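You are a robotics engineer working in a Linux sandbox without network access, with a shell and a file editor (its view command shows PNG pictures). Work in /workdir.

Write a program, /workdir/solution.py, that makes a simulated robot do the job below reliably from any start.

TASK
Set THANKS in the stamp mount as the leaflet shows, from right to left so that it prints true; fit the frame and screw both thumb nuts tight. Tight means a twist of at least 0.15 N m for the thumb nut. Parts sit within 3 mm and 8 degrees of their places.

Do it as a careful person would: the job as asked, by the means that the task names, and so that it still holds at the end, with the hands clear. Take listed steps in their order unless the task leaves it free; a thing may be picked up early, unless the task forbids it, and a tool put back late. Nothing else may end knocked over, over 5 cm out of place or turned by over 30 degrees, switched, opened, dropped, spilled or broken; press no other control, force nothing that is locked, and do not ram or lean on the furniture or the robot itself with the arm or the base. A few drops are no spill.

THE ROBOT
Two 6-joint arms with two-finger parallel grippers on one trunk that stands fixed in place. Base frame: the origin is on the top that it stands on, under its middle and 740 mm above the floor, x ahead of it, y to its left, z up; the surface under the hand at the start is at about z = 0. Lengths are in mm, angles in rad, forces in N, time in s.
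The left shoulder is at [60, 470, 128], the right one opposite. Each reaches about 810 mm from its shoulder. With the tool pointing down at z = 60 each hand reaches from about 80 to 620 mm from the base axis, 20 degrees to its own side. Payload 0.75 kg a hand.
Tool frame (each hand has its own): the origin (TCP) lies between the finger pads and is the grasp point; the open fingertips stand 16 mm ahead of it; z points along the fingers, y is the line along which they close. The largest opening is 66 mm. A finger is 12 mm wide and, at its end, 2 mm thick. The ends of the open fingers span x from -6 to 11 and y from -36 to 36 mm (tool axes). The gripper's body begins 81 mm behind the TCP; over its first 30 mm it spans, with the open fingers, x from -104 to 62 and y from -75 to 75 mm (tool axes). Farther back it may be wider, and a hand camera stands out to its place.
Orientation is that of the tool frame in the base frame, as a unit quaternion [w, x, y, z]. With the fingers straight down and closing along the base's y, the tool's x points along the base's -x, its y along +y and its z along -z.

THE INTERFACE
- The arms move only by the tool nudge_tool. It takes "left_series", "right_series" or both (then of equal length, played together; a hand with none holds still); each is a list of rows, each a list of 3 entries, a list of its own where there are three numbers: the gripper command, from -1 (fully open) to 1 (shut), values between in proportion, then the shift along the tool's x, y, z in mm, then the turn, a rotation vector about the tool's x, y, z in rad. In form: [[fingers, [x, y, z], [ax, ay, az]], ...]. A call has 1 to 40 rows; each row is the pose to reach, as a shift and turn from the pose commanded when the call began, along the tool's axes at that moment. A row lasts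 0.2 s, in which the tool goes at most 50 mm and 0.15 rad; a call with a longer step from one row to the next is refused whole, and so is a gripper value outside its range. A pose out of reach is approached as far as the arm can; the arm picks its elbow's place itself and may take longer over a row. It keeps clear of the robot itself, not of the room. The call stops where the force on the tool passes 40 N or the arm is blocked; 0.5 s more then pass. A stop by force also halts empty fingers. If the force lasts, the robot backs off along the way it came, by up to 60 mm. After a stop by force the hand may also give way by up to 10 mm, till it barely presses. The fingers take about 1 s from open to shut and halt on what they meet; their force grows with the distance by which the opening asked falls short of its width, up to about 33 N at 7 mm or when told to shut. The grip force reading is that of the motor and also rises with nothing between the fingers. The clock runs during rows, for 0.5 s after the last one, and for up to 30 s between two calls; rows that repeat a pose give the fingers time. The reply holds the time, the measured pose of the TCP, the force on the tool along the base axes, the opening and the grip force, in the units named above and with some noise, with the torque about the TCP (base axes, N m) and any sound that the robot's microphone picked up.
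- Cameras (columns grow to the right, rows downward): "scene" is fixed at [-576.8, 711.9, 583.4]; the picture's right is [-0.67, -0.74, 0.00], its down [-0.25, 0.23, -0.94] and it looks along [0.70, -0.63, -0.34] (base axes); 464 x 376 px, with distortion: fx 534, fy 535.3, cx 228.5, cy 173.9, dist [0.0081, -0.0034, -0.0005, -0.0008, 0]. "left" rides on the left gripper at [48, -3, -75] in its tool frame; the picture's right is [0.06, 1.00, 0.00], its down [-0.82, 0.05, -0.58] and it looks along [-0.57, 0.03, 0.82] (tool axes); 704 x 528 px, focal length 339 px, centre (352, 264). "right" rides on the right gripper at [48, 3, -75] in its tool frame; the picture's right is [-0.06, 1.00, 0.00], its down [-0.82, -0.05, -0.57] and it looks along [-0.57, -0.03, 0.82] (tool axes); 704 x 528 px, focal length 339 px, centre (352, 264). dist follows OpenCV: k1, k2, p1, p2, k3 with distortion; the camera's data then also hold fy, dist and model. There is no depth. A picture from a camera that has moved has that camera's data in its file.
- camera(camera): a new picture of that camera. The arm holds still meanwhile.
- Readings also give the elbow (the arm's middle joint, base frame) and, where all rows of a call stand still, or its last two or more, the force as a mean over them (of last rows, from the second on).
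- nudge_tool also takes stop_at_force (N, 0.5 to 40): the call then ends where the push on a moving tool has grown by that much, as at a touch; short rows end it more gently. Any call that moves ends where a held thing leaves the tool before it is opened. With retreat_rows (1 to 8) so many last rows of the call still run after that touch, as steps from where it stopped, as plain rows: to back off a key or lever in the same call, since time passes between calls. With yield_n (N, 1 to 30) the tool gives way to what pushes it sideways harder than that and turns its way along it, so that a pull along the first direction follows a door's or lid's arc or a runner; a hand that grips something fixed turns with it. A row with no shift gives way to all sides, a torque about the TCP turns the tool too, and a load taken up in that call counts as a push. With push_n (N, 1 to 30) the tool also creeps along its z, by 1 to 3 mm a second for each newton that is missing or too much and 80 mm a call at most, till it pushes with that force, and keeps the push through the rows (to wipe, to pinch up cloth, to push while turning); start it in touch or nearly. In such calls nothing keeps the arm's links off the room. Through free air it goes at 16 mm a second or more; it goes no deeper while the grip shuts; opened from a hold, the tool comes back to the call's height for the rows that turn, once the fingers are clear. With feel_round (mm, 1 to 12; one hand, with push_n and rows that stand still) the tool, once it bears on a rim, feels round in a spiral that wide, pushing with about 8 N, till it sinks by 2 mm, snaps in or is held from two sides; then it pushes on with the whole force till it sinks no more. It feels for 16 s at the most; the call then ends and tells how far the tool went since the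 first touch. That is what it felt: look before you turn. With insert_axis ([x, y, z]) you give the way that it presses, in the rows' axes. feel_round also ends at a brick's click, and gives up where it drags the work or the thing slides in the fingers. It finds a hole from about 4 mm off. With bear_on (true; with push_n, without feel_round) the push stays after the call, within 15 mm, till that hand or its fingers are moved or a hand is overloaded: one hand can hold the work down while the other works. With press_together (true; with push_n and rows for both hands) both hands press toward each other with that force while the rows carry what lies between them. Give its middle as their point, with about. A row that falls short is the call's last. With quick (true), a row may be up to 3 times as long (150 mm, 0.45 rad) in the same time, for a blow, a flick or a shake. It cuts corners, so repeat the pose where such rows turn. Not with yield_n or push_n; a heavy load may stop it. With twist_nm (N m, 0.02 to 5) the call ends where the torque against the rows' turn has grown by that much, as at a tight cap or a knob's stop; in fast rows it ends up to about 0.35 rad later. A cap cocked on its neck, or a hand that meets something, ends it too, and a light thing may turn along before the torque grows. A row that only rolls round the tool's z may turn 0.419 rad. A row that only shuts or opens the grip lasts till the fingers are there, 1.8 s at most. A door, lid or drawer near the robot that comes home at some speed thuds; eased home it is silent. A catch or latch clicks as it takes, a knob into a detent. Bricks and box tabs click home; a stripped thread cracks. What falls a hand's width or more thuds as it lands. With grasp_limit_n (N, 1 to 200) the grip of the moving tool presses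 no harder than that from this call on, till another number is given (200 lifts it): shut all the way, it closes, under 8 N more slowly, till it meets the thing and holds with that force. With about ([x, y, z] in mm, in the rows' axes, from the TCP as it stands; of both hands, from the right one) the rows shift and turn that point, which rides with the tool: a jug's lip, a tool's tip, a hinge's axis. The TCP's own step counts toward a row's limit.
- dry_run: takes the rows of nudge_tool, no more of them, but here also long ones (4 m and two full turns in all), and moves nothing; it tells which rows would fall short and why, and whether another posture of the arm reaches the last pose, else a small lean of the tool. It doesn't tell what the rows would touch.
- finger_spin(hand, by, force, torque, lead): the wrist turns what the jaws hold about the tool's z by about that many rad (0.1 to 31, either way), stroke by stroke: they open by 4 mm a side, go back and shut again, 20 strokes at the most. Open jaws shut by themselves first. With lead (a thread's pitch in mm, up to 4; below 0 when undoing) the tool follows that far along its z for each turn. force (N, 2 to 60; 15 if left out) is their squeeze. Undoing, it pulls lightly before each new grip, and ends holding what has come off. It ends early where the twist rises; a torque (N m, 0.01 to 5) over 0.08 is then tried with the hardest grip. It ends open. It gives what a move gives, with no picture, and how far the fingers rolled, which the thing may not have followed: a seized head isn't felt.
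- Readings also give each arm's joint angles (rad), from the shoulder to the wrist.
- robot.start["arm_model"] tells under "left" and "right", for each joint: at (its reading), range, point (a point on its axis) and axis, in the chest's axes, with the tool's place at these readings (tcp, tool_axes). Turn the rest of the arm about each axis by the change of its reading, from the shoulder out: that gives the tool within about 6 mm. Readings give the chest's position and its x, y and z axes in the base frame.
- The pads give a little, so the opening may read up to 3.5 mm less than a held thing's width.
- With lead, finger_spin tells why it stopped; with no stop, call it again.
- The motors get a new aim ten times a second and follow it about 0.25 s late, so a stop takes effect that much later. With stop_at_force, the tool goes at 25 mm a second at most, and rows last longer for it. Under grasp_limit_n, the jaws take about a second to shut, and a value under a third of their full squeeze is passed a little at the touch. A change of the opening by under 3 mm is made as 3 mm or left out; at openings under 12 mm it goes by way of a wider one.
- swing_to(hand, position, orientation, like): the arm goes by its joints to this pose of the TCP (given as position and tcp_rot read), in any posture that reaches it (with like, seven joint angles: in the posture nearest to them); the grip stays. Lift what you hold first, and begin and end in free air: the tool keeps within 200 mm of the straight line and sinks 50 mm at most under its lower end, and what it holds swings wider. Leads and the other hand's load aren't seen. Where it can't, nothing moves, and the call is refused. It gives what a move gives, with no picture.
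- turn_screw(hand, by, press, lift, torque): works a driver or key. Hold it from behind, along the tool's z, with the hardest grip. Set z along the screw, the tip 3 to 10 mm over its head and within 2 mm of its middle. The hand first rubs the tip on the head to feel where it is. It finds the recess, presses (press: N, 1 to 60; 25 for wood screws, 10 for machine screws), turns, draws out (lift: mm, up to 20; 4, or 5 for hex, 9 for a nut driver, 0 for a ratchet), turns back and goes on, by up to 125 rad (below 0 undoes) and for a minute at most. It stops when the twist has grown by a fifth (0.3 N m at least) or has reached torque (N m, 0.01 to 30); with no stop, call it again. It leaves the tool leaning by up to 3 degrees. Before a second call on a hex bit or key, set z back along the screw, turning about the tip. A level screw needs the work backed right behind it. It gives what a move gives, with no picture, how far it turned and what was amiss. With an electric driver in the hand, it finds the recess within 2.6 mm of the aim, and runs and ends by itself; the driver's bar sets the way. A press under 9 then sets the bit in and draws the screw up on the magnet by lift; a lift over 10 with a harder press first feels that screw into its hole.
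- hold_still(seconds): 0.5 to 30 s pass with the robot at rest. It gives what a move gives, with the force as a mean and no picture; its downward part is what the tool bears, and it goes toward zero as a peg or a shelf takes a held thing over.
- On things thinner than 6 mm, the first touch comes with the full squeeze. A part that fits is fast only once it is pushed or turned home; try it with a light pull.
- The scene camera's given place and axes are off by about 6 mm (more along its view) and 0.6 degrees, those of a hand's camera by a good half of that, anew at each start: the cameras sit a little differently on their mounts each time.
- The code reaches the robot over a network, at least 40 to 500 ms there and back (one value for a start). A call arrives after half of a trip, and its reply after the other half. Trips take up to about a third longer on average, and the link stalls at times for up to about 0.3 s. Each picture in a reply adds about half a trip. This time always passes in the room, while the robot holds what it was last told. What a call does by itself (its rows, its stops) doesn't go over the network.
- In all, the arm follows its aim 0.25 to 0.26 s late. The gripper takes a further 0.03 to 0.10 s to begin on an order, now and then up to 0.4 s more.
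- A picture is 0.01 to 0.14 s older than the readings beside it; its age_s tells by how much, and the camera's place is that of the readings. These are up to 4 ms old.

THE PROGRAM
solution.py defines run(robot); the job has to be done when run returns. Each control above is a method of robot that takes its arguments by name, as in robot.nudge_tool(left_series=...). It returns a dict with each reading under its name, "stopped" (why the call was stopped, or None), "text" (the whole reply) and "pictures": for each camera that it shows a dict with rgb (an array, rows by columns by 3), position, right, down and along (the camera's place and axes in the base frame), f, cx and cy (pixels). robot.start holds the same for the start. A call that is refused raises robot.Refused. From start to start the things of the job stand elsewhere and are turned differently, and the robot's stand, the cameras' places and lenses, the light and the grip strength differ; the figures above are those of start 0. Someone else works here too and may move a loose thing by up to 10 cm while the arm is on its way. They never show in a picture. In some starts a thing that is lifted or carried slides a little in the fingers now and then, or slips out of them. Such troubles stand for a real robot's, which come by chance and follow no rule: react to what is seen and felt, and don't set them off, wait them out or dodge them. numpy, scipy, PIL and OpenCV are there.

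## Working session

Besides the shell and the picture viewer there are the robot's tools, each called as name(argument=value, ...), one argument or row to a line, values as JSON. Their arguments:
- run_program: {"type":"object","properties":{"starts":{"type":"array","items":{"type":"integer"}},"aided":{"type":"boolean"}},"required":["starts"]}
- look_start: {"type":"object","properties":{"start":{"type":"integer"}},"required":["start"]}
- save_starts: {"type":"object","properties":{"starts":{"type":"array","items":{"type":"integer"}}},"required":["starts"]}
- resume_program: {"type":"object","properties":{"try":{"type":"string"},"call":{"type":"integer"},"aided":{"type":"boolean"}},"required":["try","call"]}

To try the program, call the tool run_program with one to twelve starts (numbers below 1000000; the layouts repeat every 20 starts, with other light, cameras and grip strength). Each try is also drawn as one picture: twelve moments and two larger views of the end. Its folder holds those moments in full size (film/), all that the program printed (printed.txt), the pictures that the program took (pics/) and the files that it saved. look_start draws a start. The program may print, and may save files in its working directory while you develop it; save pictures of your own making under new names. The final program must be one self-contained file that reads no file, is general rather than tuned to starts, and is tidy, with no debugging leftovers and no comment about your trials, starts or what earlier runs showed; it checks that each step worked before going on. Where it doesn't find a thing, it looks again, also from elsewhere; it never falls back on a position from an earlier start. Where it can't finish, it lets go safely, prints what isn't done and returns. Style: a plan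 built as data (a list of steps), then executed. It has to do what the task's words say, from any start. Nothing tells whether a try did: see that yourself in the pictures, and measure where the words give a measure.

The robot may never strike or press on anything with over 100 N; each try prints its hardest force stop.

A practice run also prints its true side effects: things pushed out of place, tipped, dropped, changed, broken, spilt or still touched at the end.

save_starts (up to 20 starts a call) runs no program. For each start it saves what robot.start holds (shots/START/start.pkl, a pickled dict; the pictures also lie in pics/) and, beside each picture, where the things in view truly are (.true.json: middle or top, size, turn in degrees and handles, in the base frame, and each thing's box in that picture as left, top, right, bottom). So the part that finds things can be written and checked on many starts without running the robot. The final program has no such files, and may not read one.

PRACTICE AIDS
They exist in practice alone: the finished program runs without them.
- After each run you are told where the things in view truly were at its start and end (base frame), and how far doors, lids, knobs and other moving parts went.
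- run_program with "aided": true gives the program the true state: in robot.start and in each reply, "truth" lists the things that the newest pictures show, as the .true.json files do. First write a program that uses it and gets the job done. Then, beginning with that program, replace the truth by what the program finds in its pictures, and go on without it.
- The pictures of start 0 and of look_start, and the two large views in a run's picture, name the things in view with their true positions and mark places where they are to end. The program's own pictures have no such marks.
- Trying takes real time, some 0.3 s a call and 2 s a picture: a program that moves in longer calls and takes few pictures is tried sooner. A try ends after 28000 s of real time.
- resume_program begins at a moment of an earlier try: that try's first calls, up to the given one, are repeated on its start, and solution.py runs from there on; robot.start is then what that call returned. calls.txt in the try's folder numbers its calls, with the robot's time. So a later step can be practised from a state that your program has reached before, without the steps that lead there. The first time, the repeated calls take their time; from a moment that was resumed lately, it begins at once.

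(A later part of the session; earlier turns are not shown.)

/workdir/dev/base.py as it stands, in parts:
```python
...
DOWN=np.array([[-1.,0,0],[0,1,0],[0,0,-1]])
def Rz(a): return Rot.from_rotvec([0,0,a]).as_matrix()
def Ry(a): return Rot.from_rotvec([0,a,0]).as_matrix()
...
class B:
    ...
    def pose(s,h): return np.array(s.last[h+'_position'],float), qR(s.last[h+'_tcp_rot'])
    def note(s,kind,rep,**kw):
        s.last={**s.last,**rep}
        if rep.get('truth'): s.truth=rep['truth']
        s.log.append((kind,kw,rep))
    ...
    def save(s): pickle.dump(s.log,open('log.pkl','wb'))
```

View /workdir/dev/m1.png

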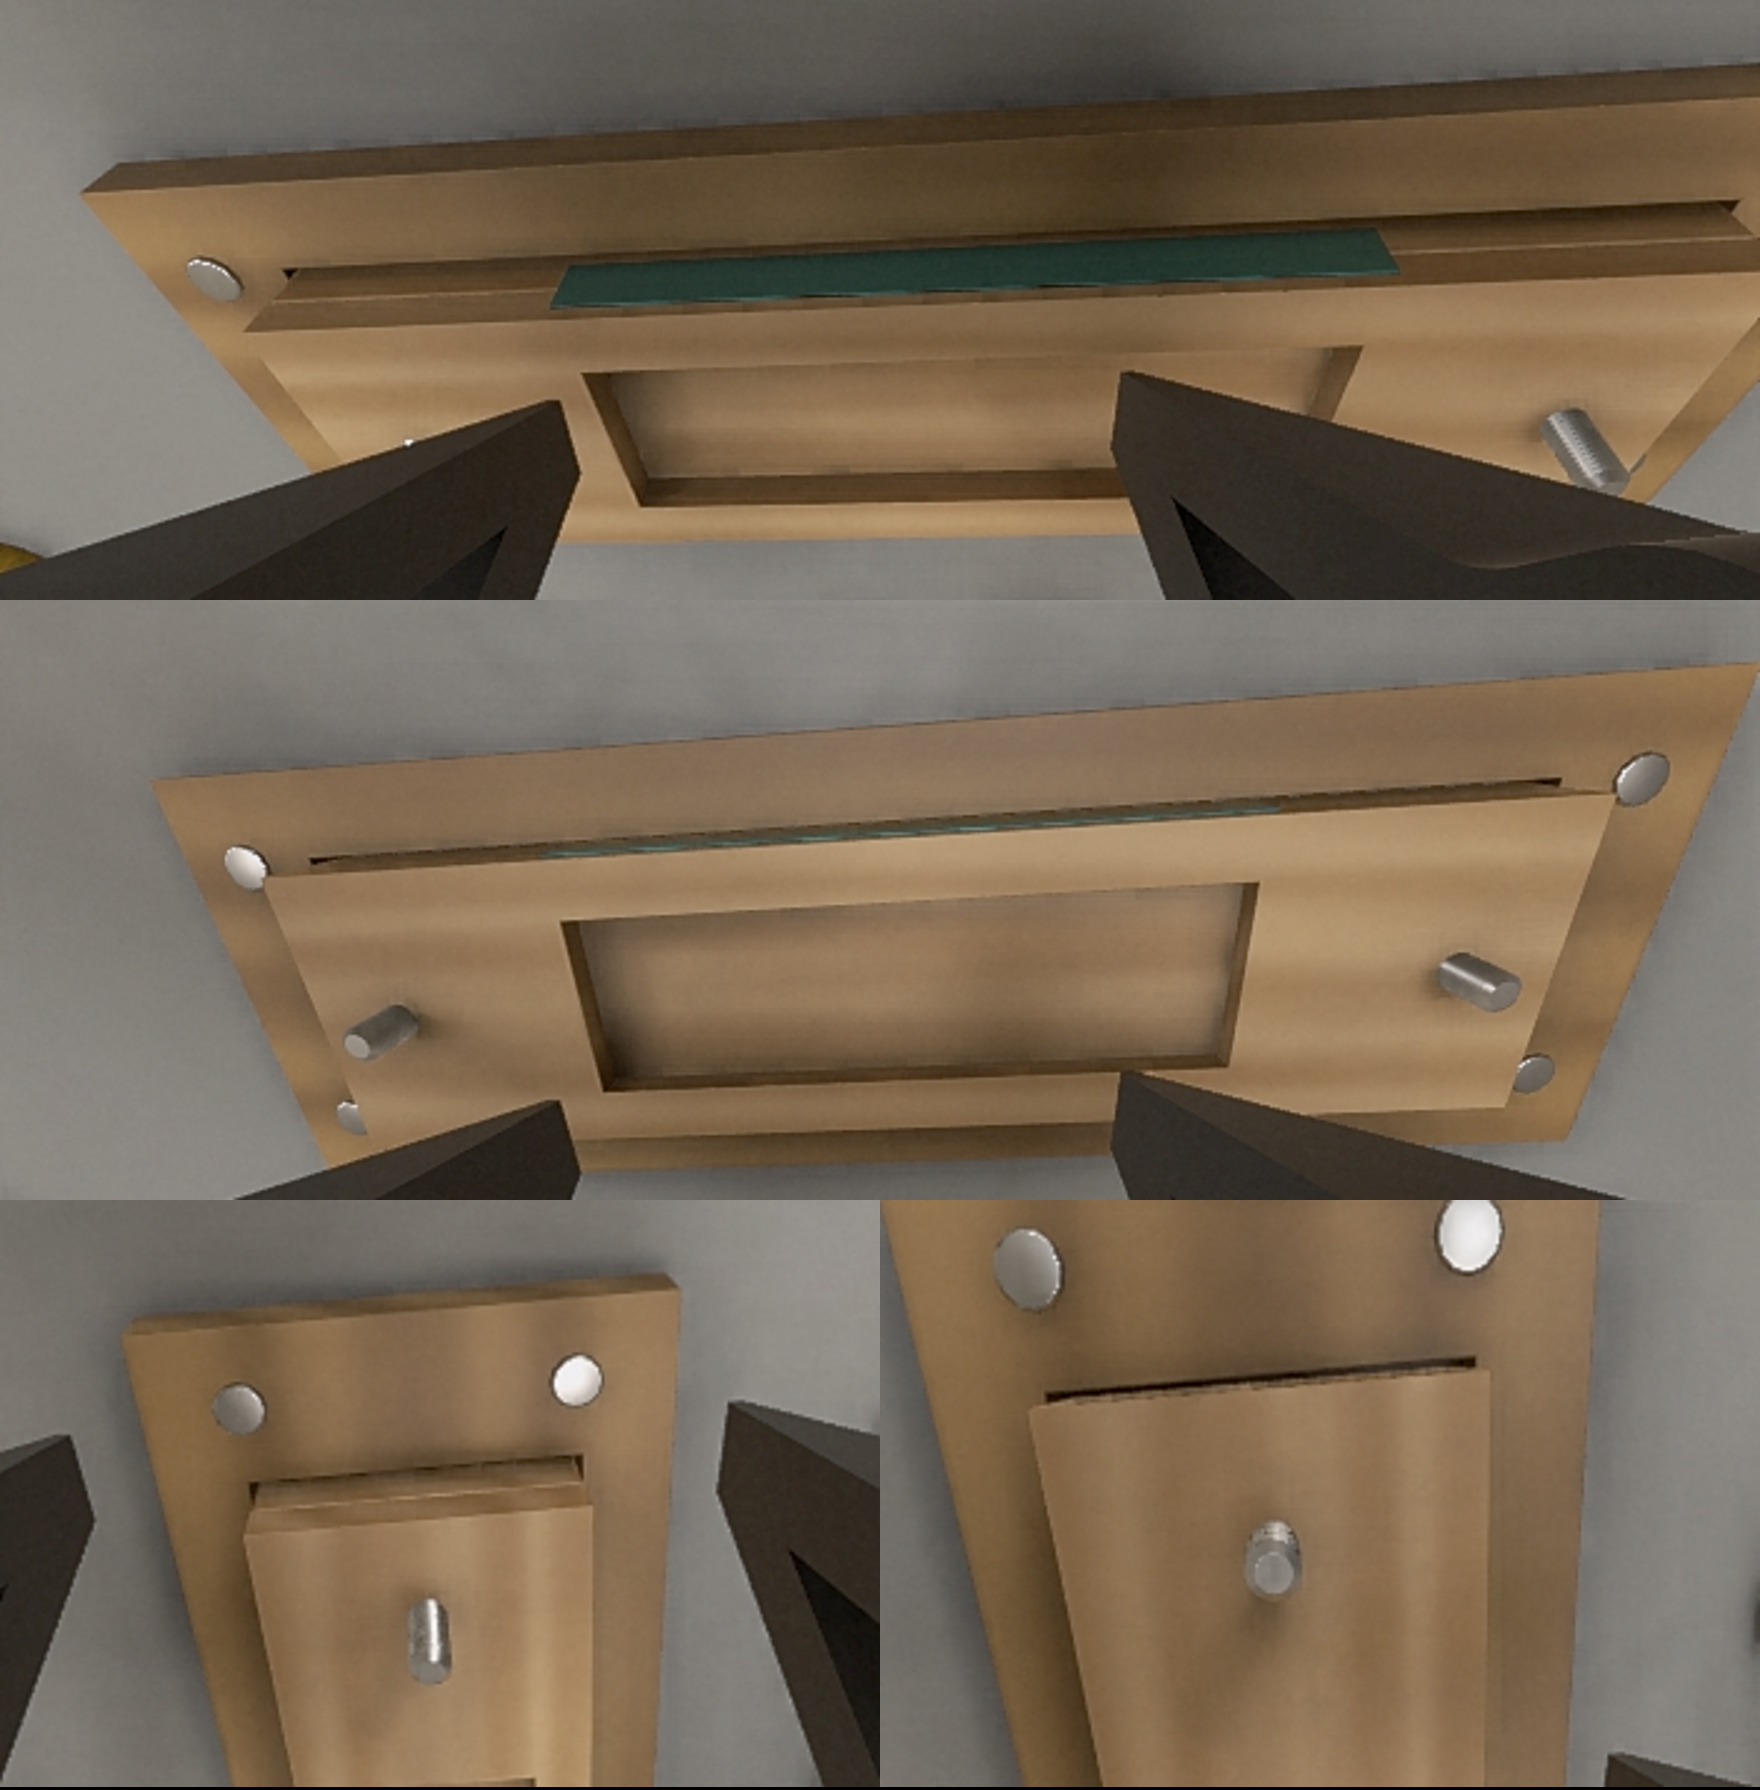

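```bash
cd /workdir; cat > dev/ba0.py <<'E'
import numpy as np, json
from scipy.optimize import least_squares
from scipy.spatial.transform import Rotation as Rot
P='runs/003_start0/pics/'
def cam(n):
    d=json.load(open(P+f'{n}_right.json')); return np.array(d['position'])-[335,-70,0], Rot.from_matrix(np.array([d['right'],d['down'],d['along']]).T).as_matrix()
names='px py pz bz rx ry rz sy sz cx cy cz'.split(); x0=[42,133,10,24,16,58,18,92,41,30,121,11]
def pt(d,k,sx,sy):
    return {'pt':(sx*d['px'],sy*d['py'],d['pz']),'pb':(sx*d['px'],sy*d['py'],0),'bt':(sx*25,sy*108,d['bz']),'rt':(sx*d['rx'],sy*d['ry'],d['bz']),'rb':(sx*d['rx'],sy*d['ry'],d['rz']),'st':(0,sy*d['sy'],d['sz']),'sc':(sx*d['cx'],sy*d['cy'],d['cz'])}[k]
O={'027':((0,0),2.5,(0,600),[('pt',-1,-1,152,780),('pt',1,1,1565,1139),('bt',-1,-1,265,877),('bt',-1,1,1613,794),('bt',1,1,1504,1107),('rt',-1,-1,560,922),('rt',-1,1,1260,882),('rt',1,-1,604,1092),('rt',1,1,1228,1066),('rb',1,-1,617,1075),('rb',1,1,1217,1053),('st',0,-1,357,1046),('st',0,1,1505,993),('sc',-1,-1,246,866),('sc',-1,1,1643,779),('sc',1,1,1533,1073)]),
'013':((0,40),2.5,(0,0),[('pt',-1,-1,81,193),('pb',-1,-1,118,163),('bt',-1,-1,243,332),('rt',-1,-1,581,373),('rt',-1,1,1364,345),('rt',1,-1,639,506),('rb',1,-1,649,478),('sc',-1,-1,215,278),('st',0,1,1613,478)]),
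'022':((200,120),2.9333,(0,1200),[('pt',1,-1,123,1334),('pt',-1,-1,681,1288),('pb',1,-1,131,1318),('pb',-1,-1,668,1273),('bt',1,-1,244,1536),('bt',-1,-1,592,1506),('sc',1,-1,238,1408),('sc',-1,-1,577,1379),('st',0,-1,431,1667)])}
def res(x):
    d=dict(zip(names,x)); r=[]
    for i,(n,(o,z,off,ob)) in enumerate(O.items()):
        p,R=cam(n); e=x[12+6*i:18+6*i]; p=p+e[:3]; R=Rot.from_rotvec(e[3:]).as_matrix()@R
        for k,sx,sy,u,v in ob:
            c=R.T@(np.array(pt(d,k,sx,sy))-p)
            r+=[339*c[0]/c[2]+352-(o[0]+(u-off[0])/z),339*c[1]/c[2]+264-(o[1]+(v-off[1])/z)]
    return np.array(r)
s=least_squares(res,x0+[0]*18); print(dict(zip(names,s.x.round(2).tolist()))); print(np.abs(s.fun).max(),s.fun.std())
for i in range(3): e=s.x[12+6*i:18+6*i]; print(e[:3].round(1),np.degrees(e[3:]).round(2))
E
python3 dev/ba0.py
```

```text
{'px': 40.17, 'py': 133.5, 'pz': 8.98, 'bz': 25.37, 'rx': 15.27, 'ry': 58.13, 'rz': 17.78, 'sy': 92.95, 'sz': 39.32, 'cx': 25.25, 'cy': 121.8, 'cz': 10.05}
1.1900839271106918 0.4373130537801918
[4.7 0.5 2.3] [-1.71  1.53 -0.59]
[ 6.4 -0.5  1.6] [-1.88  1.64 -1.42]
[-0.1 -4.4  3.5] [-1.75  2.1  -0.61]
```

```bash
cd /workdir; cat > dev/edge.py <<'E'
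import numpy as np, cv2, json
from scipy.spatial.transform import Rotation as Rot
from scipy.optimize import least_squares
F=339.;C=np.array([351.5,263.5])
def load(f):
    d=json.load(open(f[:-4]+'.json')); rgb=cv2.imread(f)[:,:,::-1]
    return rgb,np.array(d['position']),Rot.from_matrix(np.array([d['right'],d['down'],d['along']]).T).as_matrix()
def feat(rgb):
    l=np.log(cv2.GaussianBlur(rgb.astype(np.float32),(0,0),0.7)+12)
    return l
def proj(P,p,R,f=F,c=C):
    q=(P-p)@R; return f*q[:,:2]/q[:,2:]+c
def seg(a,b,step=3):
    a=np.array(a,float);b=np.array(b,float); L=np.linalg.norm(b-a); n=max(2,int(L/step))
    t=(np.arange(n)+0.5)/n
    return a+t[:,None]*(b-a), np.tile((b-a)/L,(n,1))
def hidden(P,eye,boxes):
    h=np.zeros(len(P),bool); d=eye-P
    for lo,hi in boxes:
        with np.errstate(all='ignore'):
            t0=(np.array(lo)+0.1-P)/d; t1=(np.array(hi)-0.1-P)/d
        a=np.minimum(t0,t1).max(1); b=np.maximum(t0,t1).min(1)
        h|=(a<b)&(b>0)&(a<1)
    return h
def find(img,uv,n,r,lin=None):
    t=np.stack([-n[:,1],n[:,0]],1); s=np.arange(-r-1,r+1.01,0.5)
    pr=0
    for k in (-1.5,0,1.5):
        m=(uv[:,None]+s[None,:,None]*n[:,None]+k*t[:,None]).astype(np.float32)
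        pr=pr+cv2.remap(img,m[...,0],m[...,1],cv2.INTER_CUBIC,borderMode=cv2.BORDER_REPLICATE)/3
    g=np.linalg.norm(pr[:,2:]-pr[:,:-2],axis=2); s=s[1:-1]
    pk=(g[:,1:-1]>=g[:,:-2])&(g[:,1:-1]>=g[:,2:])
    sc=np.where(pk,g[:,1:-1],0)*np.exp(-0.5*(s[1:-1]/(0.7*r))**2)
    i=sc.argmax(1)+1; a=np.arange(len(i)); y0,y1,y2=g[a,i-1],g[a,i],g[a,i+1]
    off=s[i]+0.25*(y0-y2)/np.minimum(y0-2*y1+y2,-1e-9)
    return off,y1*(sc.max(1)>0)
def fingers(rgb):
    m=(cv2.GaussianBlur(rgb,(0,0),1).max(2)<58).astype(np.uint8)
    m=cv2.morphologyEx(m,cv2.MORPH_OPEN,np.ones((7,7),np.uint8))
    n,l=cv2.connectedComponents(m); keep=np.isin(l,[k for k in set(l[-1])|set(l[250:,0])|set(l[250:,-1]) if k])
    return cv2.dilate(keep.astype(np.uint8),np.ones((9,9),np.uint8))>0
E
cat > dev/ba1.py <<'E'
import sys,glob,pickle; sys.path.insert(0,'dev')
from edge import *
D=dict(px=40.2,py=133.5,pz=9,bz=25.4,rx=15.3,ry=58.1,rz=17.8,sy=93,sz=39.3,sr=3,cx=25.2,cy=121.8,cz=10,cr=4,ox=0,oy=0,bx=25,f=339,u0=351.5,v0=263.5,k1=0)
N=list(D)
def rect(x,y,z,o=(0,0)):
    c=[(o[0]+a*x,o[1]+b*y,z) for a,b in((-1,-1),(1,-1),(1,1),(-1,1))]; return [(c[i],c[(i+1)%4]) for i in range(4)]
def model(d,eye,cnt=None):
    o=(d['ox'],d['oy'])
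    L=rect(d['px'],d['py'],d['pz'],o)+rect(d['px'],d['py'],0,o)+rect(d['bx'],108,d['bz'])+rect(d['rx'],d['ry'],d['bz'])+rect(d['rx'],d['ry'],d['rz'])
    n=[20,60]*2*3+[10,30]*4
    P=[];T=[];G=[]
    for k,((a,b),m) in enumerate(zip(L,n)):
        a=np.array(a);b=np.array(b);t=(np.arange(m)+1)/(m+1);P.append(a+t[:,None]*(b-a));T.append(np.tile((b-a)/np.linalg.norm(b-a),(m,1)));G+=[k//4]*m
    th=np.arange(12)*np.pi/6; u=np.stack([np.cos(th),np.sin(th),0*th],1); v=np.stack([-np.sin(th),np.cos(th),0*th],1)
    for a in(-1,1):
        for b in(-1,1): P.append(np.array([o[0]+a*d['cx'],o[1]+b*d['cy'],d['cz']])+d['cr']*u);T.append(v);G+=[5]*12
        c=np.array([0,a*d['sy'],0]); e=(eye-c)*[1,1,0]; e/=np.linalg.norm(e); s=np.array([-e[1],e[0],0])
        for b in(-1,1):
            z=np.linspace(d['bz']+2,d['sz']-3,6); P.append(c+b*d['sr']*s+z[:,None]*[0,0,1]);T.append(np.tile([0,0,1.],(6,1)));G+=[6]*6
        t=np.linspace(-.7,.7,5)[:,None]
        P.append(c+[0,0,d['bz']]+d['sr']*(np.cos(t)*e+np.sin(t)*s));T.append(-np.sin(t)*e+np.cos(t)*s);G+=[7]*5
        P.append(c+[0,0,d['sz']]+(d['sr']-1)*(-np.cos(t)*e+np.sin(t)*s));T.append(np.sin(t)*e+np.cos(t)*s);G+=[8]*5
    B=[((-d['px'],-d['py'],0),(d['px'],d['py'],d['pz'])),((-25,-108,0),(25,108,d['rz'])),((-25,-108,0),(-d['rx'],108,d['bz'])),((d['rx'],-108,0),(25,108,d['bz'])),((-25,-108,0),(25,-d['ry'],d['bz'])),((-25,d['ry'],0),(25,108,d['bz']))]
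    return np.vstack(P),np.vstack(T),np.array(G),B
def pj(P,p,R,d):
    q=(P-p)@R; x=q[:,:2]/q[:,2:]; return d['f']*x*(1+d['k1']*(x**2).sum(1,keepdims=True))+[d['u0'],d['v0']]
def app(p,R,e): return p+e[:3],Rot.from_rotvec(e[3:]/100).as_matrix()@R
def match(v,d,r):
    p,R=app(v['p'],v['R'],v['e']); P,T,G,B=model(d,p); uv=pj(P,p,R,d); t=pj(P+0.1*T,p,R,d)-uv; t/=np.linalg.norm(t,axis=1,keepdims=True); n=np.stack([t[:,1],-t[:,0]],1)
    ok=~hidden(P,p,B)&(uv>4).all(1)&(uv<[700,524]).all(1)&(((P-p)@R)[:,2]>10)
    ii=np.clip(uv.round().astype(int),0,[703,527]); ok&=~v['m'][ii[:,1],ii[:,0]]
    i=np.where(ok)[0]; off,st=find(v['f'],uv[i],n[i],r); k=st>0.05
    v['c']=(i[k],n[i][k],(uv[i]+off[:,None]*n[i])[k],G[i][k]); v['eye']=p
def res(v,d,e):
    p,R=app(v['p'],v['R'],e); P=model(d,v['eye'])[0]; i,n,q,_=v['c']; return ((pj(P[i],p,R,d)-q)*n).sum(1)
if __name__=='__main__':
    fs=sorted(glob.glob('runs/003_start0/pics/*_right.png')); fs=fs[1:17]+fs[37:]
    V=[]
    for f in fs:
        rgb,p,R=load(f); v=dict(n=f[-13:-10],rgb=rgb,f=feat(rgb),m=fingers(rgb),p=p-[335,-70,0],R=R,e=np.array([4,-1,2.5,-3,3,-1.5])); V.append(v)
        for r in(14,10,8,5,3,2,2):
            match(v,D,r); v['e']=least_squares(lambda e:np.r_[res(v,D,e),(e-[4,-1,2.5,-3,3,-1.5])*0.1],v['e'],loss='cauchy',f_scale=r/4).x
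        x=res(v,D,v['e']); v['q']=(abs(x)<0.7).mean(); print(v['n'],len(x),v['q'].round(2),v['e'][:3].round(1),np.degrees(v['e'][3:]/100).round(2))
    W=[v for v in V[:18] if v['q']>0.6]
    for it in range(3):
        for v in W: match(v,D,2)
        def full(x):
            d=dict(zip(N,x)); return np.concatenate([res(v,d,x[len(N)+6*k:len(N)+6*k+6]) for k,v in enumerate(W)])
        s=least_squares(full,np.r_[[D[k] for k in N],np.concatenate([v['e'] for v in W])],loss='cauchy',f_scale=0.3,x_scale='jac',max_nfev=12)
        D=dict(zip(N,s.x))
        for k,v in enumerate(W): v['e']=s.x[len(N)+6*k:len(N)+6*k+6]
        print({k:round(float(x),3) for k,x in D.items()},np.median(abs(s.fun)))
E
time python3 dev/ba1.py
```

```text
003 581 0.86 [4.9 1.  1.9] [-1.77  1.61 -0.57]
006 456 0.87 [4.3 0.8 2.1] [-1.66  1.55 -0.59]
008 262 0.85 [3.5 1.7 1.8] [-1.87  1.53 -0.84]
011 340 0.79 [5.3 0.2 1.5] [-1.78  1.55 -0.5 ]
013 361 0.86 [ 5.6 -0.4  0.8] [-2.01  1.31 -1.29]
015 561 0.87 [4.8 0.7 1.8] [-1.75  1.61 -0.6 ]
018 421 0.89 [-0.4 -5.3  2.2] [-1.69  1.47 -0.62]
020 483 0.93 [-0.7 -4.2  2.7] [-1.7   1.64 -0.75]
022 543 0.87 [-0.9 -5.3  3. ] [-1.37  1.84 -0.77]
025 302 0.94 [ 0.2 -5.3  1.8] [-1.82  1.39 -0.55]
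027 533 0.87 [4.9 0.8 1.7] [-1.77  1.6  -0.61]
030 184 0.85 [ 7.3 -5.1 -3.2] [-1.98  4.25 -0.66]
032 132 0.67 [-0.1 -3.  -6.3] [-3.17  2.02 -0.92]
034 227 0.84 [ 4.3 -4.  -2.9] [-2.14  2.82 -0.59]
037 333 0.91 [ 9.2 -6.8 -0.8] [-1.8   1.16 -0.59]
039 400 0.93 [8.6 0.1 1.1] [-1.94  1.85 -0.65]
092 393 0.87 [3.4 0.4 2.3] [-1.74  1.54 -0.63]
095 395 0.82 [3.2 0.2 2.2] [-1.74  1.43 -0.62]
099 357 0.88 [2.9 0.4 2.5] [-1.77  1.36 -0.62]
102 371 0.86 [3.1 0.4 2.1] [-1.77  1.44 -0.61]
106 369 0.79 [3.7 0.1 2.2] [-1.72  1.56 -0.61]
109 355 0.84 [4.  0.4 2.1] [-1.76  1.7  -0.65]
112 367 0.79 [3.8 0.3 2.2] [-1.71  1.68 -0.62]
116 378 0.83 [3.8 0.2 2.2] [-1.72  1.66 -0.64]
119 402 0.88 [3.1 0.5 2.1] [-1.71  1.51 -0.61]
122 413 0.83 [3.2 0.4 2.2] [-1.69  1.48 -0.59]
126 376 0.86 [3.5 0.5 2.2] [-1.8   1.59 -0.6 ]
129 353 0.86 [3.5 0.5 2.1] [-1.78  1.57 -0.62]
132 384 0.84 [3.4 0.2 2.1] [-1.72  1.54 -0.62]
136 344 0.78 [3.3 0.1 2.1] [-1.69  1.56 -0.62]
139 373 0.81 [3.4 0.2 2.1] [-1.64  1.51 -0.63]
142 386 0.81 [3.4 0.4 2.1] [-1.67  1.49 -0.61]
146 420 0.82 [3.2 0.2 2.2] [-1.69  1.48 -0.6 ]
149 431 0.83 [3.2 0.2 2.1] [-1.65  1.44 -0.59]
152 439 0.86 [3.2 0.2 2.1] [-1.65  1.5  -0.55]
156 433 0.82 [3.1 0.2 2.1] [-1.67  1.44 -0.58]
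159 422 0.8 [3.3 0.2 2.2] [-1.69  1.45 -0.59]
162 409 0.81 [3.5 0.3 2.2] [-1.71  1.52 -0.59]
165 388 0.79 [3.3 0.5 2.5] [-1.74  1.55 -0.62]
169 381 0.8 [3.4 0.2 2.4] [-1.7   1.55 -0.6 ]
172 418 0.82 [3.4 0.4 2.4] [-1.71  1.55 -0.6 ]
{'px': 39.94, 'py': 132.939, 'pz': 9.217, 'bz': 25.08, 'rx': 15.467, 'ry': 57.863, 'rz': 17.685, 'sy': 92.31, 'sz': 39.925, 'sr': 2.907, 'cx': 25.032, 'cy': 121.117, 'cz': 10.215, 'cr': 3.7, 'ox': -0.059, 'oy': 0.03, 'bx': 25.017, 'f': 341.598, 'u0': 351.521, 'v0': 266.862, 'k1': -0.001} 0.1233797664910555
{'px': 39.938, 'py': 132.939, 'pz': 9.223, 'bz': 25.084, 'rx': 15.472, 'ry': 57.86, 'rz': 17.7, 'sy': 92.212, 'sz': 40.008, 'sr': 2.918, 'cx': 25.034, 'cy': 121.063, 'cz': 10.312, 'cr': 3.672, 'ox': -0.054, 'oy': 0.04, 'bx': 25.019, 'f': 341.556, 'u0': 351.437, 'v0': 266.794, 'k1': -0.001} 0.11815786618031998
{'px': 39.937, 'py': 132.939, 'pz': 9.227, 'bz': 25.088, 'rx': 15.472, 'ry': 57.857, 'rz': 17.704, 'sy': 92.187, 'sz': 40.049, 'sr': 2.923, 'cx': 25.034, 'cy': 121.051, 'cz': 10.331, 'cr': 3.671, 'ox': -0.053, 'oy': 0.043, 'bx': 25.019, 'f': 341.518, 'u0': 351.398, 'v0': 266.763, 'k1': -0.001} 0.11755096193583868
real	2m11.846s
user	2m16.768s
sys	0m1.327s
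```

```bash
cd /workdir
cat > dev/kin.py <<'E'
import numpy as np
from scipy.spatial.transform import Rotation as Rot
def qR(q): return Rot.from_quat([q[1],q[2],q[3],q[0]]).as_matrix()
J6=[0,1,3,4,5,6]
class Kin:
    def __init__(s,m,chest=(0,0,128)):
        s.at=np.array(m['at'])[J6]; s.pt=np.array(m['point'])[J6]+chest; s.ax=np.array(m['axis'])[J6]; s.ax/=np.linalg.norm(s.ax,axis=1,keepdims=True)
        s.p=np.array(m['tcp'])+chest; s.R=Rot.from_matrix(np.array(m['tool_axes']).T).as_matrix()
    def fk(s,q,jac=False):
        R=np.eye(3);t=np.zeros(3);A=[];P=[]
        for a,p,d in zip(s.ax,s.pt,q-s.at):
            A.append(R@a);P.append(R@p+t); r=Rot.from_rotvec(a*d).as_matrix(); t=R@(p-r@p)+t; R=R@r
        p=R@s.p+t
        if jac: A=np.array(A); return p,R@s.R,np.vstack([np.cross(A,p-np.array(P)).T,A.T])
        return p,R@s.R
    def ik(s,p,R,q):
        q=q.copy()
        for _ in range(20):
            p0,R0,J=s.fk(q,True); e=np.r_[p-p0,Rot.from_matrix(R@R0.T).as_rotvec()]; d=np.linalg.solve(J,e); q+=d/max(1,abs(d).max()/0.4)
            if abs(d).max()<1e-7: break
        return q
E
python3 - <<'E'
import sys,pickle; sys.path.insert(0,'dev')
from kin import *
np.set_printoptions(suppress=True,linewidth=200)
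st=pickle.load(open('shots/0/start.pkl','rb')); K=Kin(st['arm_model']['right'])
L=[(kw,r) for k,kw,r in pickle.load(open('runs/003_start0/log.pkl','rb')) if k=='nudge' and kw['h']=='right']
prev=None;off=None
for n,(kw,r) in enumerate(L):
    q=np.array(r['right_joint angles'])[J6]; p,R=np.array(r['right_position']),qR(r['right_tcp_rot']); pf,Rf,J=K.fk(q,True)
    pc,Rc=kw['cmd']
    if n>=14:
        ref=L[37][0]['cmd'][0]
        pc=np.array([360,-70,90])+Rot.from_rotvec([0,0,np.radians(12.3)]).apply(pc-[360,-70,90])+[1.5,19,-5]; Rc=Rot.from_rotvec([0,0,np.radians(12.3)]).as_matrix()@Rc
    qc=K.ik(pc,Rc,q); qm=K.ik(p,R,q)
    tau=J.T@np.r_[np.array(r['right_ft_force'])/1000,r['right_moment']]
    if n<14 or 37<=n<70: print(n,(p-pf).round(1),'dq',((qm-prev)*1000).round(1) if prev is not None else 0,'cmd-q',((qc-qm)*1000).round(1),'tau',tau.round(2))
    prev=qm
E
```

```text
0 [0.3 0.3 0.1] dq 0 cmd-q [  0.6  13.3  -9.5   4.6 -10.3  -4. ] tau [-0.15  1.29  3.89  0.05  2.76  0.02]
1 [ 0.3 -0.2 -0.7] dq [-38.   73.9 -14.9   0.9 -60.8 -39.9] cmd-q [ -2.6  12.4 -14.8   3.6  -2.3  -5.2] tau [0.17 0.94 3.59 0.15 2.74 0.06]
2 [ 0.5 -0.1  0.4] dq [-108.8 -148.9  351.8    0.  -183.5 -108.2] cmd-q [ -3.5 -26.1   9.1   3.6  -7.2  -6.8] tau [ 0.36 -0.07 -3.52  0.1  -2.23  0.03]
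3 [ 0.3 -0.   0.3] dq [ 176.9  419.9 -762.1   -0.8  317.4  176. ] cmd-q [  4.7   9.5 -15.4   4.5   6.3   2.5] tau [-0.02  2.48  4.9   0.09  3.63 -0.01]
4 [ 0.1 -0.6 -0.2] dq [ 142.1 -414.9  785.6 -310.  -448.2  275.5] cmd-q [  5.7 -18.8  -1.8   2.2  -7.3   7. ] tau [ 0.41  0.03 -3.42 -0.25 -2.19  0.02]
5 [ 0.7 -0.1 -0. ] dq [-167.    81.9 -310.9  308.3  298.1 -301.5] cmd-q [ -4.6  13.4 -11.3   6.1   6.7  -5.8] tau [0.58 1.17 3.59 0.18 2.1  0.  ]
6 [0.1 0.1 0. ] dq [   -0.8    17.8     0.     -0.2   -13.8 -1565.8] cmd-q [ -3.5   2.9  10.8   5.2  -8.6 -10.3] tau [ 0.13 -1.47 -1.35  0.17 -0.14  0.07]
7 [ 0.6 -0.6  0.1] dq [ -80.5 -109.6  295.6    3.5 -156.7  -89.3] cmd-q [ -0.9 -25.6   7.8   1.6  -6.6   1.4] tau [ 0.57 -0.12 -3.51  0.15 -2.24 -0.02]
8 [-0.2  0.6 -0.3] dq [ -95.9 -140.   204.3   -0.5  -66.7  -94.1] cmd-q [ -1.3 -20.5   7.1   2.   -8.7  -0.7] tau [ 0.03  0.02 -3.5  -0.09 -2.12 -0.04]
9 [-0.1  0.1  0.6] dq [ 222.   427.  -732.8    1.7  281.9  219.6] cmd-q [ 4.5  1.4  8.6  0.5 -8.1  7.3] tau [-0.63  1.37  4.14 -0.17  2.88 -0.03]
10 [ 0.2 -0.2  0.2] dq [ -46.3 -148.4  205.7   -1.1  -30.7 1519.6] cmd-q [ -3.2 -33.4  15.9   2.6  -7.4   4.3] tau [ 0.08 -0.16 -3.13 -0.07 -2.47 -0.06]
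11 [-0.3  0.   0. ] dq [  -1.2   -5.    33.7   -2.6  -37.5 1576.9] cmd-q [ -2.2 -21.3   4.6   5.1  -0.5  -1.9] tau [ 0.07  0.52 -0.97  0.06 -1.22 -0.04]
12 [ 0.3  0.  -0.2] dq [ -78.2 -131.3  286.2    1.4 -147.5  -79.5] cmd-q [ -1.8 -27.9  10.9   3.7  -7.5  -0.3] tau [ 0.22  0.15 -3.1  -0.01 -2.07 -0.02]
13 [ 0.1 -0.2 -0.1] dq [ 125.7  279.5 -513.8    0.7  206.4  127.8] cmd-q [ 4.1  6.5 -2.7  2.9 -0.3  3.6] tau [-0.6   1.38  3.9  -0.18  2.61 -0.01]
37 [ 0.6 -0.  -0. ] dq [-164.2  263.1 -357.1    0.4   65.4 -160.3] cmd-q [ -5.2   5.3 -12.6  -1.   14.5  -3.2] tau [0.11 1.79 4.11 0.09 2.47 0.04]
38 [-0.1  0.2  0.4] dq [ -3.8   9.6 -19.8  -1.5   8.9  -1.5] cmd-q [-5.3  4.6 -8.5  0.5 12.3 -5.5] tau [ 0.21  1.92  4.28  0.08  2.59 -0.01]
39 [0.  0.1 0.4] dq [ -4.8   8.1 -17.9   1.5  11.2  -5. ] cmd-q [-4.3  5.6 -6.5 -1.1  8.  -4.3] tau [0.49 2.06 4.33 0.26 2.62 0.04]
40 [ 0.2 -0.2  0.6] dq [ -3.6   8.3 -13.6   0.    5.3  -3.6] cmd-q [-4.5  6.5 -9.1 -1.1  9.8 -4.5] tau [0.08 1.3  3.94 0.02 2.64 0.02]
41 [0.2 0.1 0.5] dq [ -3.7   6.2 -12.2   0.    6.1  -5.7] cmd-q [ -4.5   9.7 -13.5  -1.1  10.9  -2.5] tau [0.49 1.75 4.41 0.2  2.85 0.  ]
42 [-0.  -0.1 -0.3] dq [ 0.5  1.9  3.3 -1.1  1.9  0.7] cmd-q [-1.3 -1.6 -0.2  0.   1.8  0.5] tau [-0.25 -1.68 -2.33 -0.07 -1.05 -0.02]
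43 [-0.2  0.5  0.1] dq [ 1.4  0.8 11.1 -1.1 -4.8  3.5] cmd-q [  1.2 -11.6   5.    1.1  -0.5   0.8] tau [-0.13 -1.16 -2.71 -0.03 -1.64 -0.04]
44 [0.4 0.2 0.3] dq [ 2.7  0.8 14.   0.4 -6.3  2.7] cmd-q [  2.3 -21.5   7.    0.7  -1.1   1.9] tau [-0.25 -1.28 -3.53 -0.11 -2.26 -0.03]
45 [0.4 0.3 0.5] dq [ 2.8 -1.3 18.4  0.5 -8.6  2.7] cmd-q [  3.3 -29.1   4.2   0.2   0.8   3.1] tau [-0.22 -0.61 -3.91 -0.07 -2.94  0.01]
46 [ 0.4 -0.3 -0.3] dq [ 3.3 -5.1 15.6  1.9 -3.6  2.9] cmd-q [  3.9 -32.8   3.9  -1.7  -2.2   4.1] tau [-0.74 -0.46 -3.88 -0.37 -2.95  0.  ]
47 [-0.2  0.  -0.3] dq [  4.3 -12.3  19.   -0.   -9.5   4.3] cmd-q [  3.6 -29.1  -0.1  -1.7   0.9   3.7] tau [ 0.   -0.56 -4.12 -0.04 -3.06 -0.02]
48 [-0.1  0.2 -0.2] dq [ 3.1 -9.2 17.5 -1.3 -6.9  3.4] cmd-q [  4.4 -28.5  -2.8  -0.4   1.5   4.3] tau [-0.3  -0.6  -4.18 -0.19 -3.08 -0.02]
49 [ 0.3 -0.2  0.2] dq [ 3.2 -9.9 15.6  1.4 -7.2  2.8] cmd-q [  5.3 -27.   -3.8  -1.9   2.6   5.5] tau [-0.31 -0.54 -4.15 -0.19 -3.02  0.02]
50 [ 0.2 -0.  -0.4] dq [-0.1  0.1 -2.2  1.3  0.6 -2.4] cmd-q [  1.4 -18.7 -16.2  -3.2   8.1   3.9] tau [0.13 2.19 2.05 0.01 0.53 0.02]
51 [0.3 0.1 0.3] dq [ -2.3  -0.8 -14.2  -2.1   5.2  -1.8] cmd-q [ -0.3  -9.4 -16.7  -1.1   9.2   1.7] tau [0.22 1.94 2.32 0.04 0.83 0.03]
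52 [0.1 0.6 0.3] dq [ -3.4  -0.5 -16.3   0.8   6.8  -1.6] cmd-q [ -0.9  -0.3 -15.4  -1.9   8.8  -0.7] tau [ 0.36  1.22  3.    0.08  1.77 -0.01]
53 [0.  0.2 0.4] dq [ -5.5  -2.1 -10.5   0.9   2.7  -5.7] cmd-q [  0.8  10.6 -20.3  -2.7  12.6   1.1] tau [-0.27  1.79  4.01 -0.12  2.39  0.  ]
54 [ 0.2 -0.1 -0.4] dq [ -0.5   5.5 -15.8  -0.2   7.4  -0.5] cmd-q [  5.6  13.1 -18.5  -2.6  11.2   5.9] tau [ 0.19  2.11  4.62 -0.02  2.75  0.  ]
55 [-0.3  0.2 -0. ] dq [  3.1  11.9 -22.2  -0.   10.3   3.1] cmd-q [  6.8   9.4 -10.7  -2.5   7.1   7. ] tau [-0.33  1.52  4.19 -0.2   2.73 -0.01]
56 [-0.3  0.4  0.4] dq [  5.2   7.2 -12.   -0.    4.8   5.3] cmd-q [  5.8  10.4 -13.3  -2.5   8.7   6. ] tau [ 0.09  1.25  4.14 -0.01  2.85 -0.04]
57 [-0.  -0.3 -0.5] dq [  5.7   7.7 -12.2  -0.    4.5   5.8] cmd-q [  4.3  11.2 -16.1  -2.5  10.7   4.5] tau [-0.31  1.67  4.31 -0.2   2.79 -0.04]
58 [-0.1 -0.2 -0.1] dq [ 0.2  1.8 -3.3  0.2  4.2 -1.8] cmd-q [-0.2  0.9  2.1 -2.7  0.   2. ] tau [-0.15 -2.05 -2.38 -0.05 -0.94  0.01]
59 [ 0.1 -0.1  0.2] dq [-4.5  0.1 13.   0.5 -4.6 -4.6] cmd-q [ 0.1 -7.5  3.7 -3.2 -1.7  2.4] tau [ 0.21 -1.09 -2.46  0.09 -1.41  0.04]
60 [-0.3  0.5  0.1] dq [-1.3  1.1 16.5 -0.8 -7.6 -1.2] cmd-q [ -2.9 -16.7   1.5  -2.4  -0.3  -0.7] tau [-0.01 -0.94 -3.22 -0.04 -2.16 -0.01]
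61 [ 0.1 -0.   0.4] dq [-6.3 -2.9 10.9  0.1 -5.2 -4.3] cmd-q [ -0.9 -21.9   4.7  -2.5  -1.2  -0.6] tau [ 0.   -0.66 -3.33 -0.03 -2.38 -0.01]
62 [ 0.3  0.3 -0.5] dq [-2.1  1.6 10.5  0.4 -3.7 -2.2] cmd-q [ -3.1 -31.4   8.   -2.9  -3.4  -2.7] tau [ 0.14 -1.41 -4.36  0.   -2.88 -0.02]
63 [-0.3  0.1 -0.5] dq [-6.1 -3.6 11.2 -0.  -4.7 -6.1] cmd-q [ -1.3 -35.6  10.4  -2.9  -4.4  -1. ] tau [ 0.04 -0.8  -4.4  -0.   -3.2   0.02]
64 [-0.4  0.2 -0.4] dq [-3.7 -9.  15.5 -0.1 -6.5 -3.7] cmd-q [ -2.  -34.3   8.2  -2.7  -3.5  -1.6] tau [ 0.12 -1.17 -4.32  0.03 -2.94  0.05]
65 [-0.3 -0.2  0. ] dq [-3.6 -8.4 15.1 -0.1 -6.7 -5.6] cmd-q [ -2.8 -33.5   6.2  -2.6  -2.3  -0.4] tau [ 0.77 -0.73 -4.    0.28 -2.85  0.04]
66 [0.2 0.1 0.9] dq [-0.3 -0.3 -0.4  0.   0.8  1.7] cmd-q [  1.9 -25.6  -6.5  -2.6   2.4   2.3] tau [ 0.1   1.66  0.49 -0.03 -0.48 -0.04]
67 [ 0.1 -0.4 -0.8] dq [  1.1  -0.1 -10.6   1.1   0.7   0.8] cmd-q [  5.3 -17.8  -9.2  -3.7   7.3   5.9] tau [ 0.3   2.57  2.68 -0.02  0.84 -0.07]
68 [-0.4  0.4 -0.2] dq [ 5.3 -0.1 -9.7 -1.5  5.7  5.7] cmd-q [  4.3  -9.9 -13.1  -2.2   7.5   4.6] tau [-0.35  1.92  2.66 -0.22  1.14 -0.03]
69 [-0.1  0.5 -0.1] dq [  4.3   0.4 -17.2   1.    6.8   4.1] cmd-q [ 4.4 -2.4 -9.7 -3.2  6.6  4.8] tau [-0.    1.25  3.15 -0.05  1.91 -0.01]
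```

```bash
cd /workdir; cat dev/base.py dev/kin.py > dev/base2.py; cat >> dev/base2.py <<'E'
class C(B):
    def __init__(s,robot):
        super().__init__(robot); s.cmd={h:s.pose(h) for h in('left','right')}
        s.K={h:Kin(robot.start['arm_model'][h]) for h in s.cmd}
    def q(s,h): return np.array(s.last[h+'_joint angles'])[J6]
    def play(s,h,poses,tag=None,**kw):
        p0,R0=s.cmd[h]
        rows=[[s.g[h],(R0.T@(p-p0)).tolist(),Rot.from_matrix(R0.T@R).as_rotvec().tolist()] for p,R in poses]
        rep=s.r.nudge_tool(**{h+'_series':rows},**kw); s.cmd[h]=poses[-1]; s.note('nudge',rep,h=h,cmd=poses[-1],tag=tag)
        if 'short' in rep['text'] or rep['stopped']: print('ANOMALY',rep['stopped'],[l for l in rep['text'].split('\n') if 'short' in l]); s.cmd[h]=s.pose(h)
        return rep
    def to(s,h,p,R,g=None,step=30,hold=1,**kw):
        p0,R0=s.cmd[h]; p=np.array(p,float)
        if g is not None: s.g[h]=g
        d=p-p0; w=Rot.from_matrix(R@R0.T).as_rotvec()
        n=int(max(1,np.ceil(np.linalg.norm(d)/step),np.ceil(np.linalg.norm(w)/0.12)))
        P=[(p0+d*k/n,Rot.from_rotvec(w*k/n).as_matrix()@R0) for k in range(1,n+1)]
        return s.play(h,P+[P[-1]]*hold,**kw)
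    def thing(s,name): return [t for t in s.truth if t['name']==name]
E
cat dev/base2.py > solution.py; cat >> solution.py <<'E'
def run(robot):
    b=C(robot); h='right'
    b.to('left',[250,330,250],DOWN)
    for p,R in [([335,-70,130],DOWN),([360,-70,100],DOWN),([360,-150,80],DOWN),([360,0,80],DOWN),([300,-70,80],Ry(-0.3)@DOWN),
                ([335,-70,110],DOWN),([335,-70,100],Rz(np.pi/2)@DOWN),([335,-130,80],Rz(np.pi/2)@DOWN),([335,-190,80],Rz(np.pi/2)@DOWN),([335,-20,80],Rz(np.pi/2)@DOWN),
                ([335,-70,110],DOWN),([335,-70,100],Rz(-np.pi/2)@DOWN),([335,-20,80],Rz(-np.pi/2)@DOWN),([300,-70,100],Rz(-0.8)@DOWN),
                ([275,-70,110],DOWN),([265,-150,70],DOWN),([265,0,70],DOWN),([210,-70,70],DOWN),([260,-130,80],Rz(np.pi/2)@DOWN),([260,-200,70],Rz(np.pi/2)@DOWN),([335,-70,110],DOWN)]:
        b.to(h,p,R); b.cam(h)
    b.to(h,[335,-70,80],Rz(np.pi/2)@DOWN); K=b.K[h]
    q0=K.ik(*b.cmd[h],b.q(h)); A=np.array([12,40,28,12,16,12])/1000; mid=np.array([0,-10,-3,0,0,0])/1000
    for k in list(range(0,11))+list(range(9,-11,-1))+list(range(-9,11)):
        b.play(h,[K.fk(q0+mid+A*k/10)]*2,tag=('tri',q0+mid+A*k/10))
    for k in range(8):
        r=robot.hold_still(seconds=2); b.note('nudge',r,h=h,tag=('hold',q0+mid+A))
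    # dither
    for dz in (0,1,2,0,-1):
      for rep in range(1):
        qq=K.ik(np.array([335,-70,80.])+[dz,0,0],Rz(np.pi/2)@DOWN,q0)+mid
        D=np.array([7,30,18,7,11,7])/1000
        b.play(h,[K.fk(qq+D*(1.3-0.03*k)*(-1)**k) for k in range(24)]+[K.fk(qq)],tag=('dith',qq))
        r=robot.hold_still(seconds=4); b.note('nudge',r,h=h,tag=('hold',qq))
    b.to(h,[335,-70,130],DOWN)
    T=robot.start['truth']
    for t in T:
        if 'letter' in t['name'] or 'nut' in t['name']:
            c=np.array(t['centre']); h='right' if c[1]<0 else 'left'
            if np.hypot(c[0]-60,abs(c[1])-470)>585: continue
            b.to(h,[c[0],c[1],110],DOWN)
            for a,off in [(0,15),(0.9,0),(-0.9,-15)]:
                b.to(h,np.array([c[0],c[1],58])+Rz(a)@[off,0,0],Rz(a)@DOWN); b.cam(h); b.log[-1][1]['name']=t['name']; b.log[-1][1]['t']=t
            b.to(h,[c[0],c[1],120],DOWN)
            if h=='left': b.to('left',[250,330,200],DOWN)
            else: b.to(h,[250,-300,150],DOWN)
    b.save()
E
```

```text
(no output)
```

run_program(
  starts=[18],
  aided=true,
)

```text
start 18: the program crashed; ended at 126 s after 104 calls; force stops 0; side effects: none; picture: runs/004_start18/film.png
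truly, at the start (base frame, mm): letter t block middle [420.0, -247.0, 14.0], turned -78.0 degrees; letter h block middle [364.0, -392.0, 14.0], turned 56.0 degrees; letter a block middle [469.0, 194.0, 14.0], turned 176.0 degrees; letter n block middle [185.0, -123.0, 14.0], turned -95.0 degrees; letter k block middle [263.0, 139.0, 14.0], turned 140.0 degrees; letter s block middle [444.0, -145.0, 14.0], turned 43.0 degrees; metal frame middle [245.0, -73.0, 14.0], turned -91.0 degrees; thumb nut middle [351.0, 113.0, 6.0], turned 6.0 degrees; thumb nut middle [268.0, -240.0, 6.0], turned -78.0 degrees; letter o block middle [439.0, 60.0, 14.0], turned -94.0 degrees; stamp mount middle [335.0, -70.0, 20.0], turned -90.0 degrees; frame rest middle [245.0, -73.0, 6.0], turned -91.0 degrees; letter u block middle [435.0, -96.0, 14.0], turned -87.0 degrees; leaflet middle [612.0, -46.0, 133.0], turned -91.0 degrees; wooden rod middle [238.0, 436.0, 20.0], turned 90.0 degrees; yellow ribbon spool middle [442.0, 436.0, 42.0], turned 0.0 degrees
truly, at the end (base frame, mm): letter t block middle [420.0, -247.0, 14.0], turned -78.0 degrees; letter h block middle [364.0, -392.0, 14.0], turned 56.0 degrees; letter a block middle [469.0, 194.0, 14.0], turned 176.0 degrees; letter n block middle [185.0, -123.0, 14.0], turned -95.0 degrees; letter k block middle [263.0, 139.0, 14.0], turned 140.0 degrees; letter s block middle [444.0, -145.0, 14.0], turned 43.0 degrees; metal frame middle [245.0, -73.0, 14.0], turned -91.0 degrees; thumb nut middle [351.0, 113.0, 6.0], turned 6.0 degrees; thumb nut middle [268.0, -240.0, 6.0], turned -78.0 degrees; stamp mount middle [335.0, -70.0, 20.0], turned -90.0 degrees; frame rest middle [245.0, -73.0, 6.0], turned -91.0 degrees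; letter u block middle [435.0, -96.0, 14.0], turned -87.0 degrees; letter o block middle [439.0, 60.0, 14.0], turned -94.0 degrees; wooden rod middle [238.0, 436.0, 20.0], turned 90.0 degrees; rod rest middle [238.0, 433.0, 11.0], turned -90.0 degrees; leaflet middle [612.0, -46.0, 133.0], turned -91.0 degrees
Traceback (most recent call last):
  File "solution.py", line 91, in run
    b.play(h,[K.fk(qq+D*(1.3-0.03*k)*(-1)**k) for k in range(24)]+[K.fk(qq)],tag=('dith',qq))
    ~~~~~~^^^^^^^^^^^^^^^^^^^^^^^^^^^^^^^^^^^^^^^^^^^^^^^^^^^^^^^^^^^^^^^^^^^^^^^^^^^^^^^^^^^
  File "solution.py", line 61, in play
    rep=s.r.nudge_tool(**{h+'_series':rows},**kw); s.cmd[h]=poses[-1]; s.note('nudge',rep,h=h,cmd=poses[-1],tag=tag)
Refused: row 2 steps farther than a row can; nothing moved
```

```bash
cd /workdir; ls runs; python3 - <<'E'
import sys,pickle,glob; sys.path.insert(0,'dev')
from kin import *
np.set_printoptions(suppress=True,linewidth=200)
st=pickle.load(open('shots/18/start.pkl','rb')); K=Kin(st['arm_model']['right'])
L=[(kw,r) for k,kw,r in pickle.load(open(glob.glob('runs/*start18/log.pkl')[0],'rb')) if k=='nudge' and kw.get('tag')]
q0=None
for n,(kw,r) in enumerate(L):
    q=np.array(r['right_joint angles'])[J6]; p,R=np.array(r['right_position']),qR(r['right_tcp_rot']); pf,Rf,J=K.fk(q,True)
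    W=np.diag([1/.05]*3+[1/.0008]*3); e=np.r_[p-pf,Rot.from_matrix(R@Rf.T).as_rotvec()]
    q=q+np.linalg.lstsq(np.vstack([W@J,np.eye(6)/.0004]),np.r_[W@e,np.zeros(6)],rcond=None)[0]
    if q0 is None: q0=kw['tag'][1]
    if n%2==0 or n>50: print(kw['tag'][0],r['time_s'],p,'q',((q-q0)*1000).round(1),'s',((kw['tag'][1]-q)*1000).round(1),r['right_ft_force'],r['right_moment'])
E
```

```text
002_start0
003_start0
004_start18Traceback (most recent call last):
  File "<stdin>", line 5, in <module>
IndexError: list index out of range
```

```bash
cd /workdir; sed -n 40,46p runs/004_start18/calls.txt; python3 - <<'E'
s=open('solution.py').read()
s=s.replace("D=np.array([7,30,18,7,11,7])/1000","D=np.array([6,24,-14,6,9,6])/1000")
s=s.replace("def run(robot):\n    b=C(robot); h='right'","def run(robot):\n    b=C(robot)\n    try: run2(robot,b)\n    finally: b.save()\ndef run2(robot,b):\n    h='right'")
open('solution.py','w').write(s)
E
```

```text
40 46.2 s nudge_tool
41 46.3 s camera
42 50.0 s nudge_tool
43 50.1 s camera
44 53.7 s nudge_tool
45 54.7 s nudge_tool
46 55.7 s nudge_tool
```

run_program(
  starts=[18],
  aided=true,
)

```text
start 18: the program ran to its end; ended at 332 s after 204 calls; force stops 0; side effects: none; picture: runs/005_start18/film.png
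truly, at the start (base frame, mm): letter t block middle [420.0, -247.0, 14.0], turned -78.0 degrees; letter h block middle [364.0, -392.0, 14.0], turned 56.0 degrees; letter a block middle [469.0, 194.0, 14.0], turned 176.0 degrees; letter n block middle [185.0, -123.0, 14.0], turned -95.0 degrees; letter k block middle [263.0, 139.0, 14.0], turned 140.0 degrees; letter s block middle [444.0, -145.0, 14.0], turned 43.0 degrees; metal frame middle [245.0, -73.0, 14.0], turned -91.0 degrees; thumb nut middle [351.0, 113.0, 6.0], turned 6.0 degrees; thumb nut middle [268.0, -240.0, 6.0], turned -78.0 degrees; letter o block middle [439.0, 60.0, 14.0], turned -94.0 degrees; stamp mount middle [335.0, -70.0, 20.0], turned -90.0 degrees; frame rest middle [245.0, -73.0, 6.0], turned -91.0 degrees; letter u block middle [435.0, -96.0, 14.0], turned -87.0 degrees; leaflet middle [612.0, -46.0, 133.0], turned -91.0 degrees; wooden rod middle [238.0, 436.0, 20.0], turned 90.0 degrees; yellow ribbon spool middle [442.0, 436.0, 42.0], turned 0.0 degrees
truly, at the end (base frame, mm): letter t block middle [420.0, -247.0, 14.0], turned -78.0 degrees; letter h block middle [364.0, -392.0, 14.0], turned 56.0 degrees; letter a block middle [469.0, 194.0, 14.0], turned 176.0 degrees; letter n block middle [185.0, -123.0, 14.0], turned -95.0 degrees; letter k block middle [263.0, 139.0, 14.0], turned 140.0 degrees; letter s block middle [441.0, -148.0, 14.0], turned 50.0 degrees; metal frame middle [245.0, -73.0, 14.0], turned -91.0 degrees; thumb nut middle [351.0, 113.0, 6.0], turned 6.0 degrees; thumb nut middle [268.0, -240.0, 6.0], turned -78.0 degrees; wooden rod middle [238.0, 436.0, 20.0], turned 90.0 degrees; frame rest middle [245.0, -73.0, 6.0], turned -91.0 degrees; stamp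 mount middle [335.0, -70.0, 20.0], turned -90.0 degrees; letter u block middle [435.0, -96.0, 14.0], turned -87.0 degrees; letter o block middle [439.0, 60.0, 14.0], turned -94.0 degrees; leaflet middle [612.0, -46.0, 133.0], turned -91.0 degrees
```

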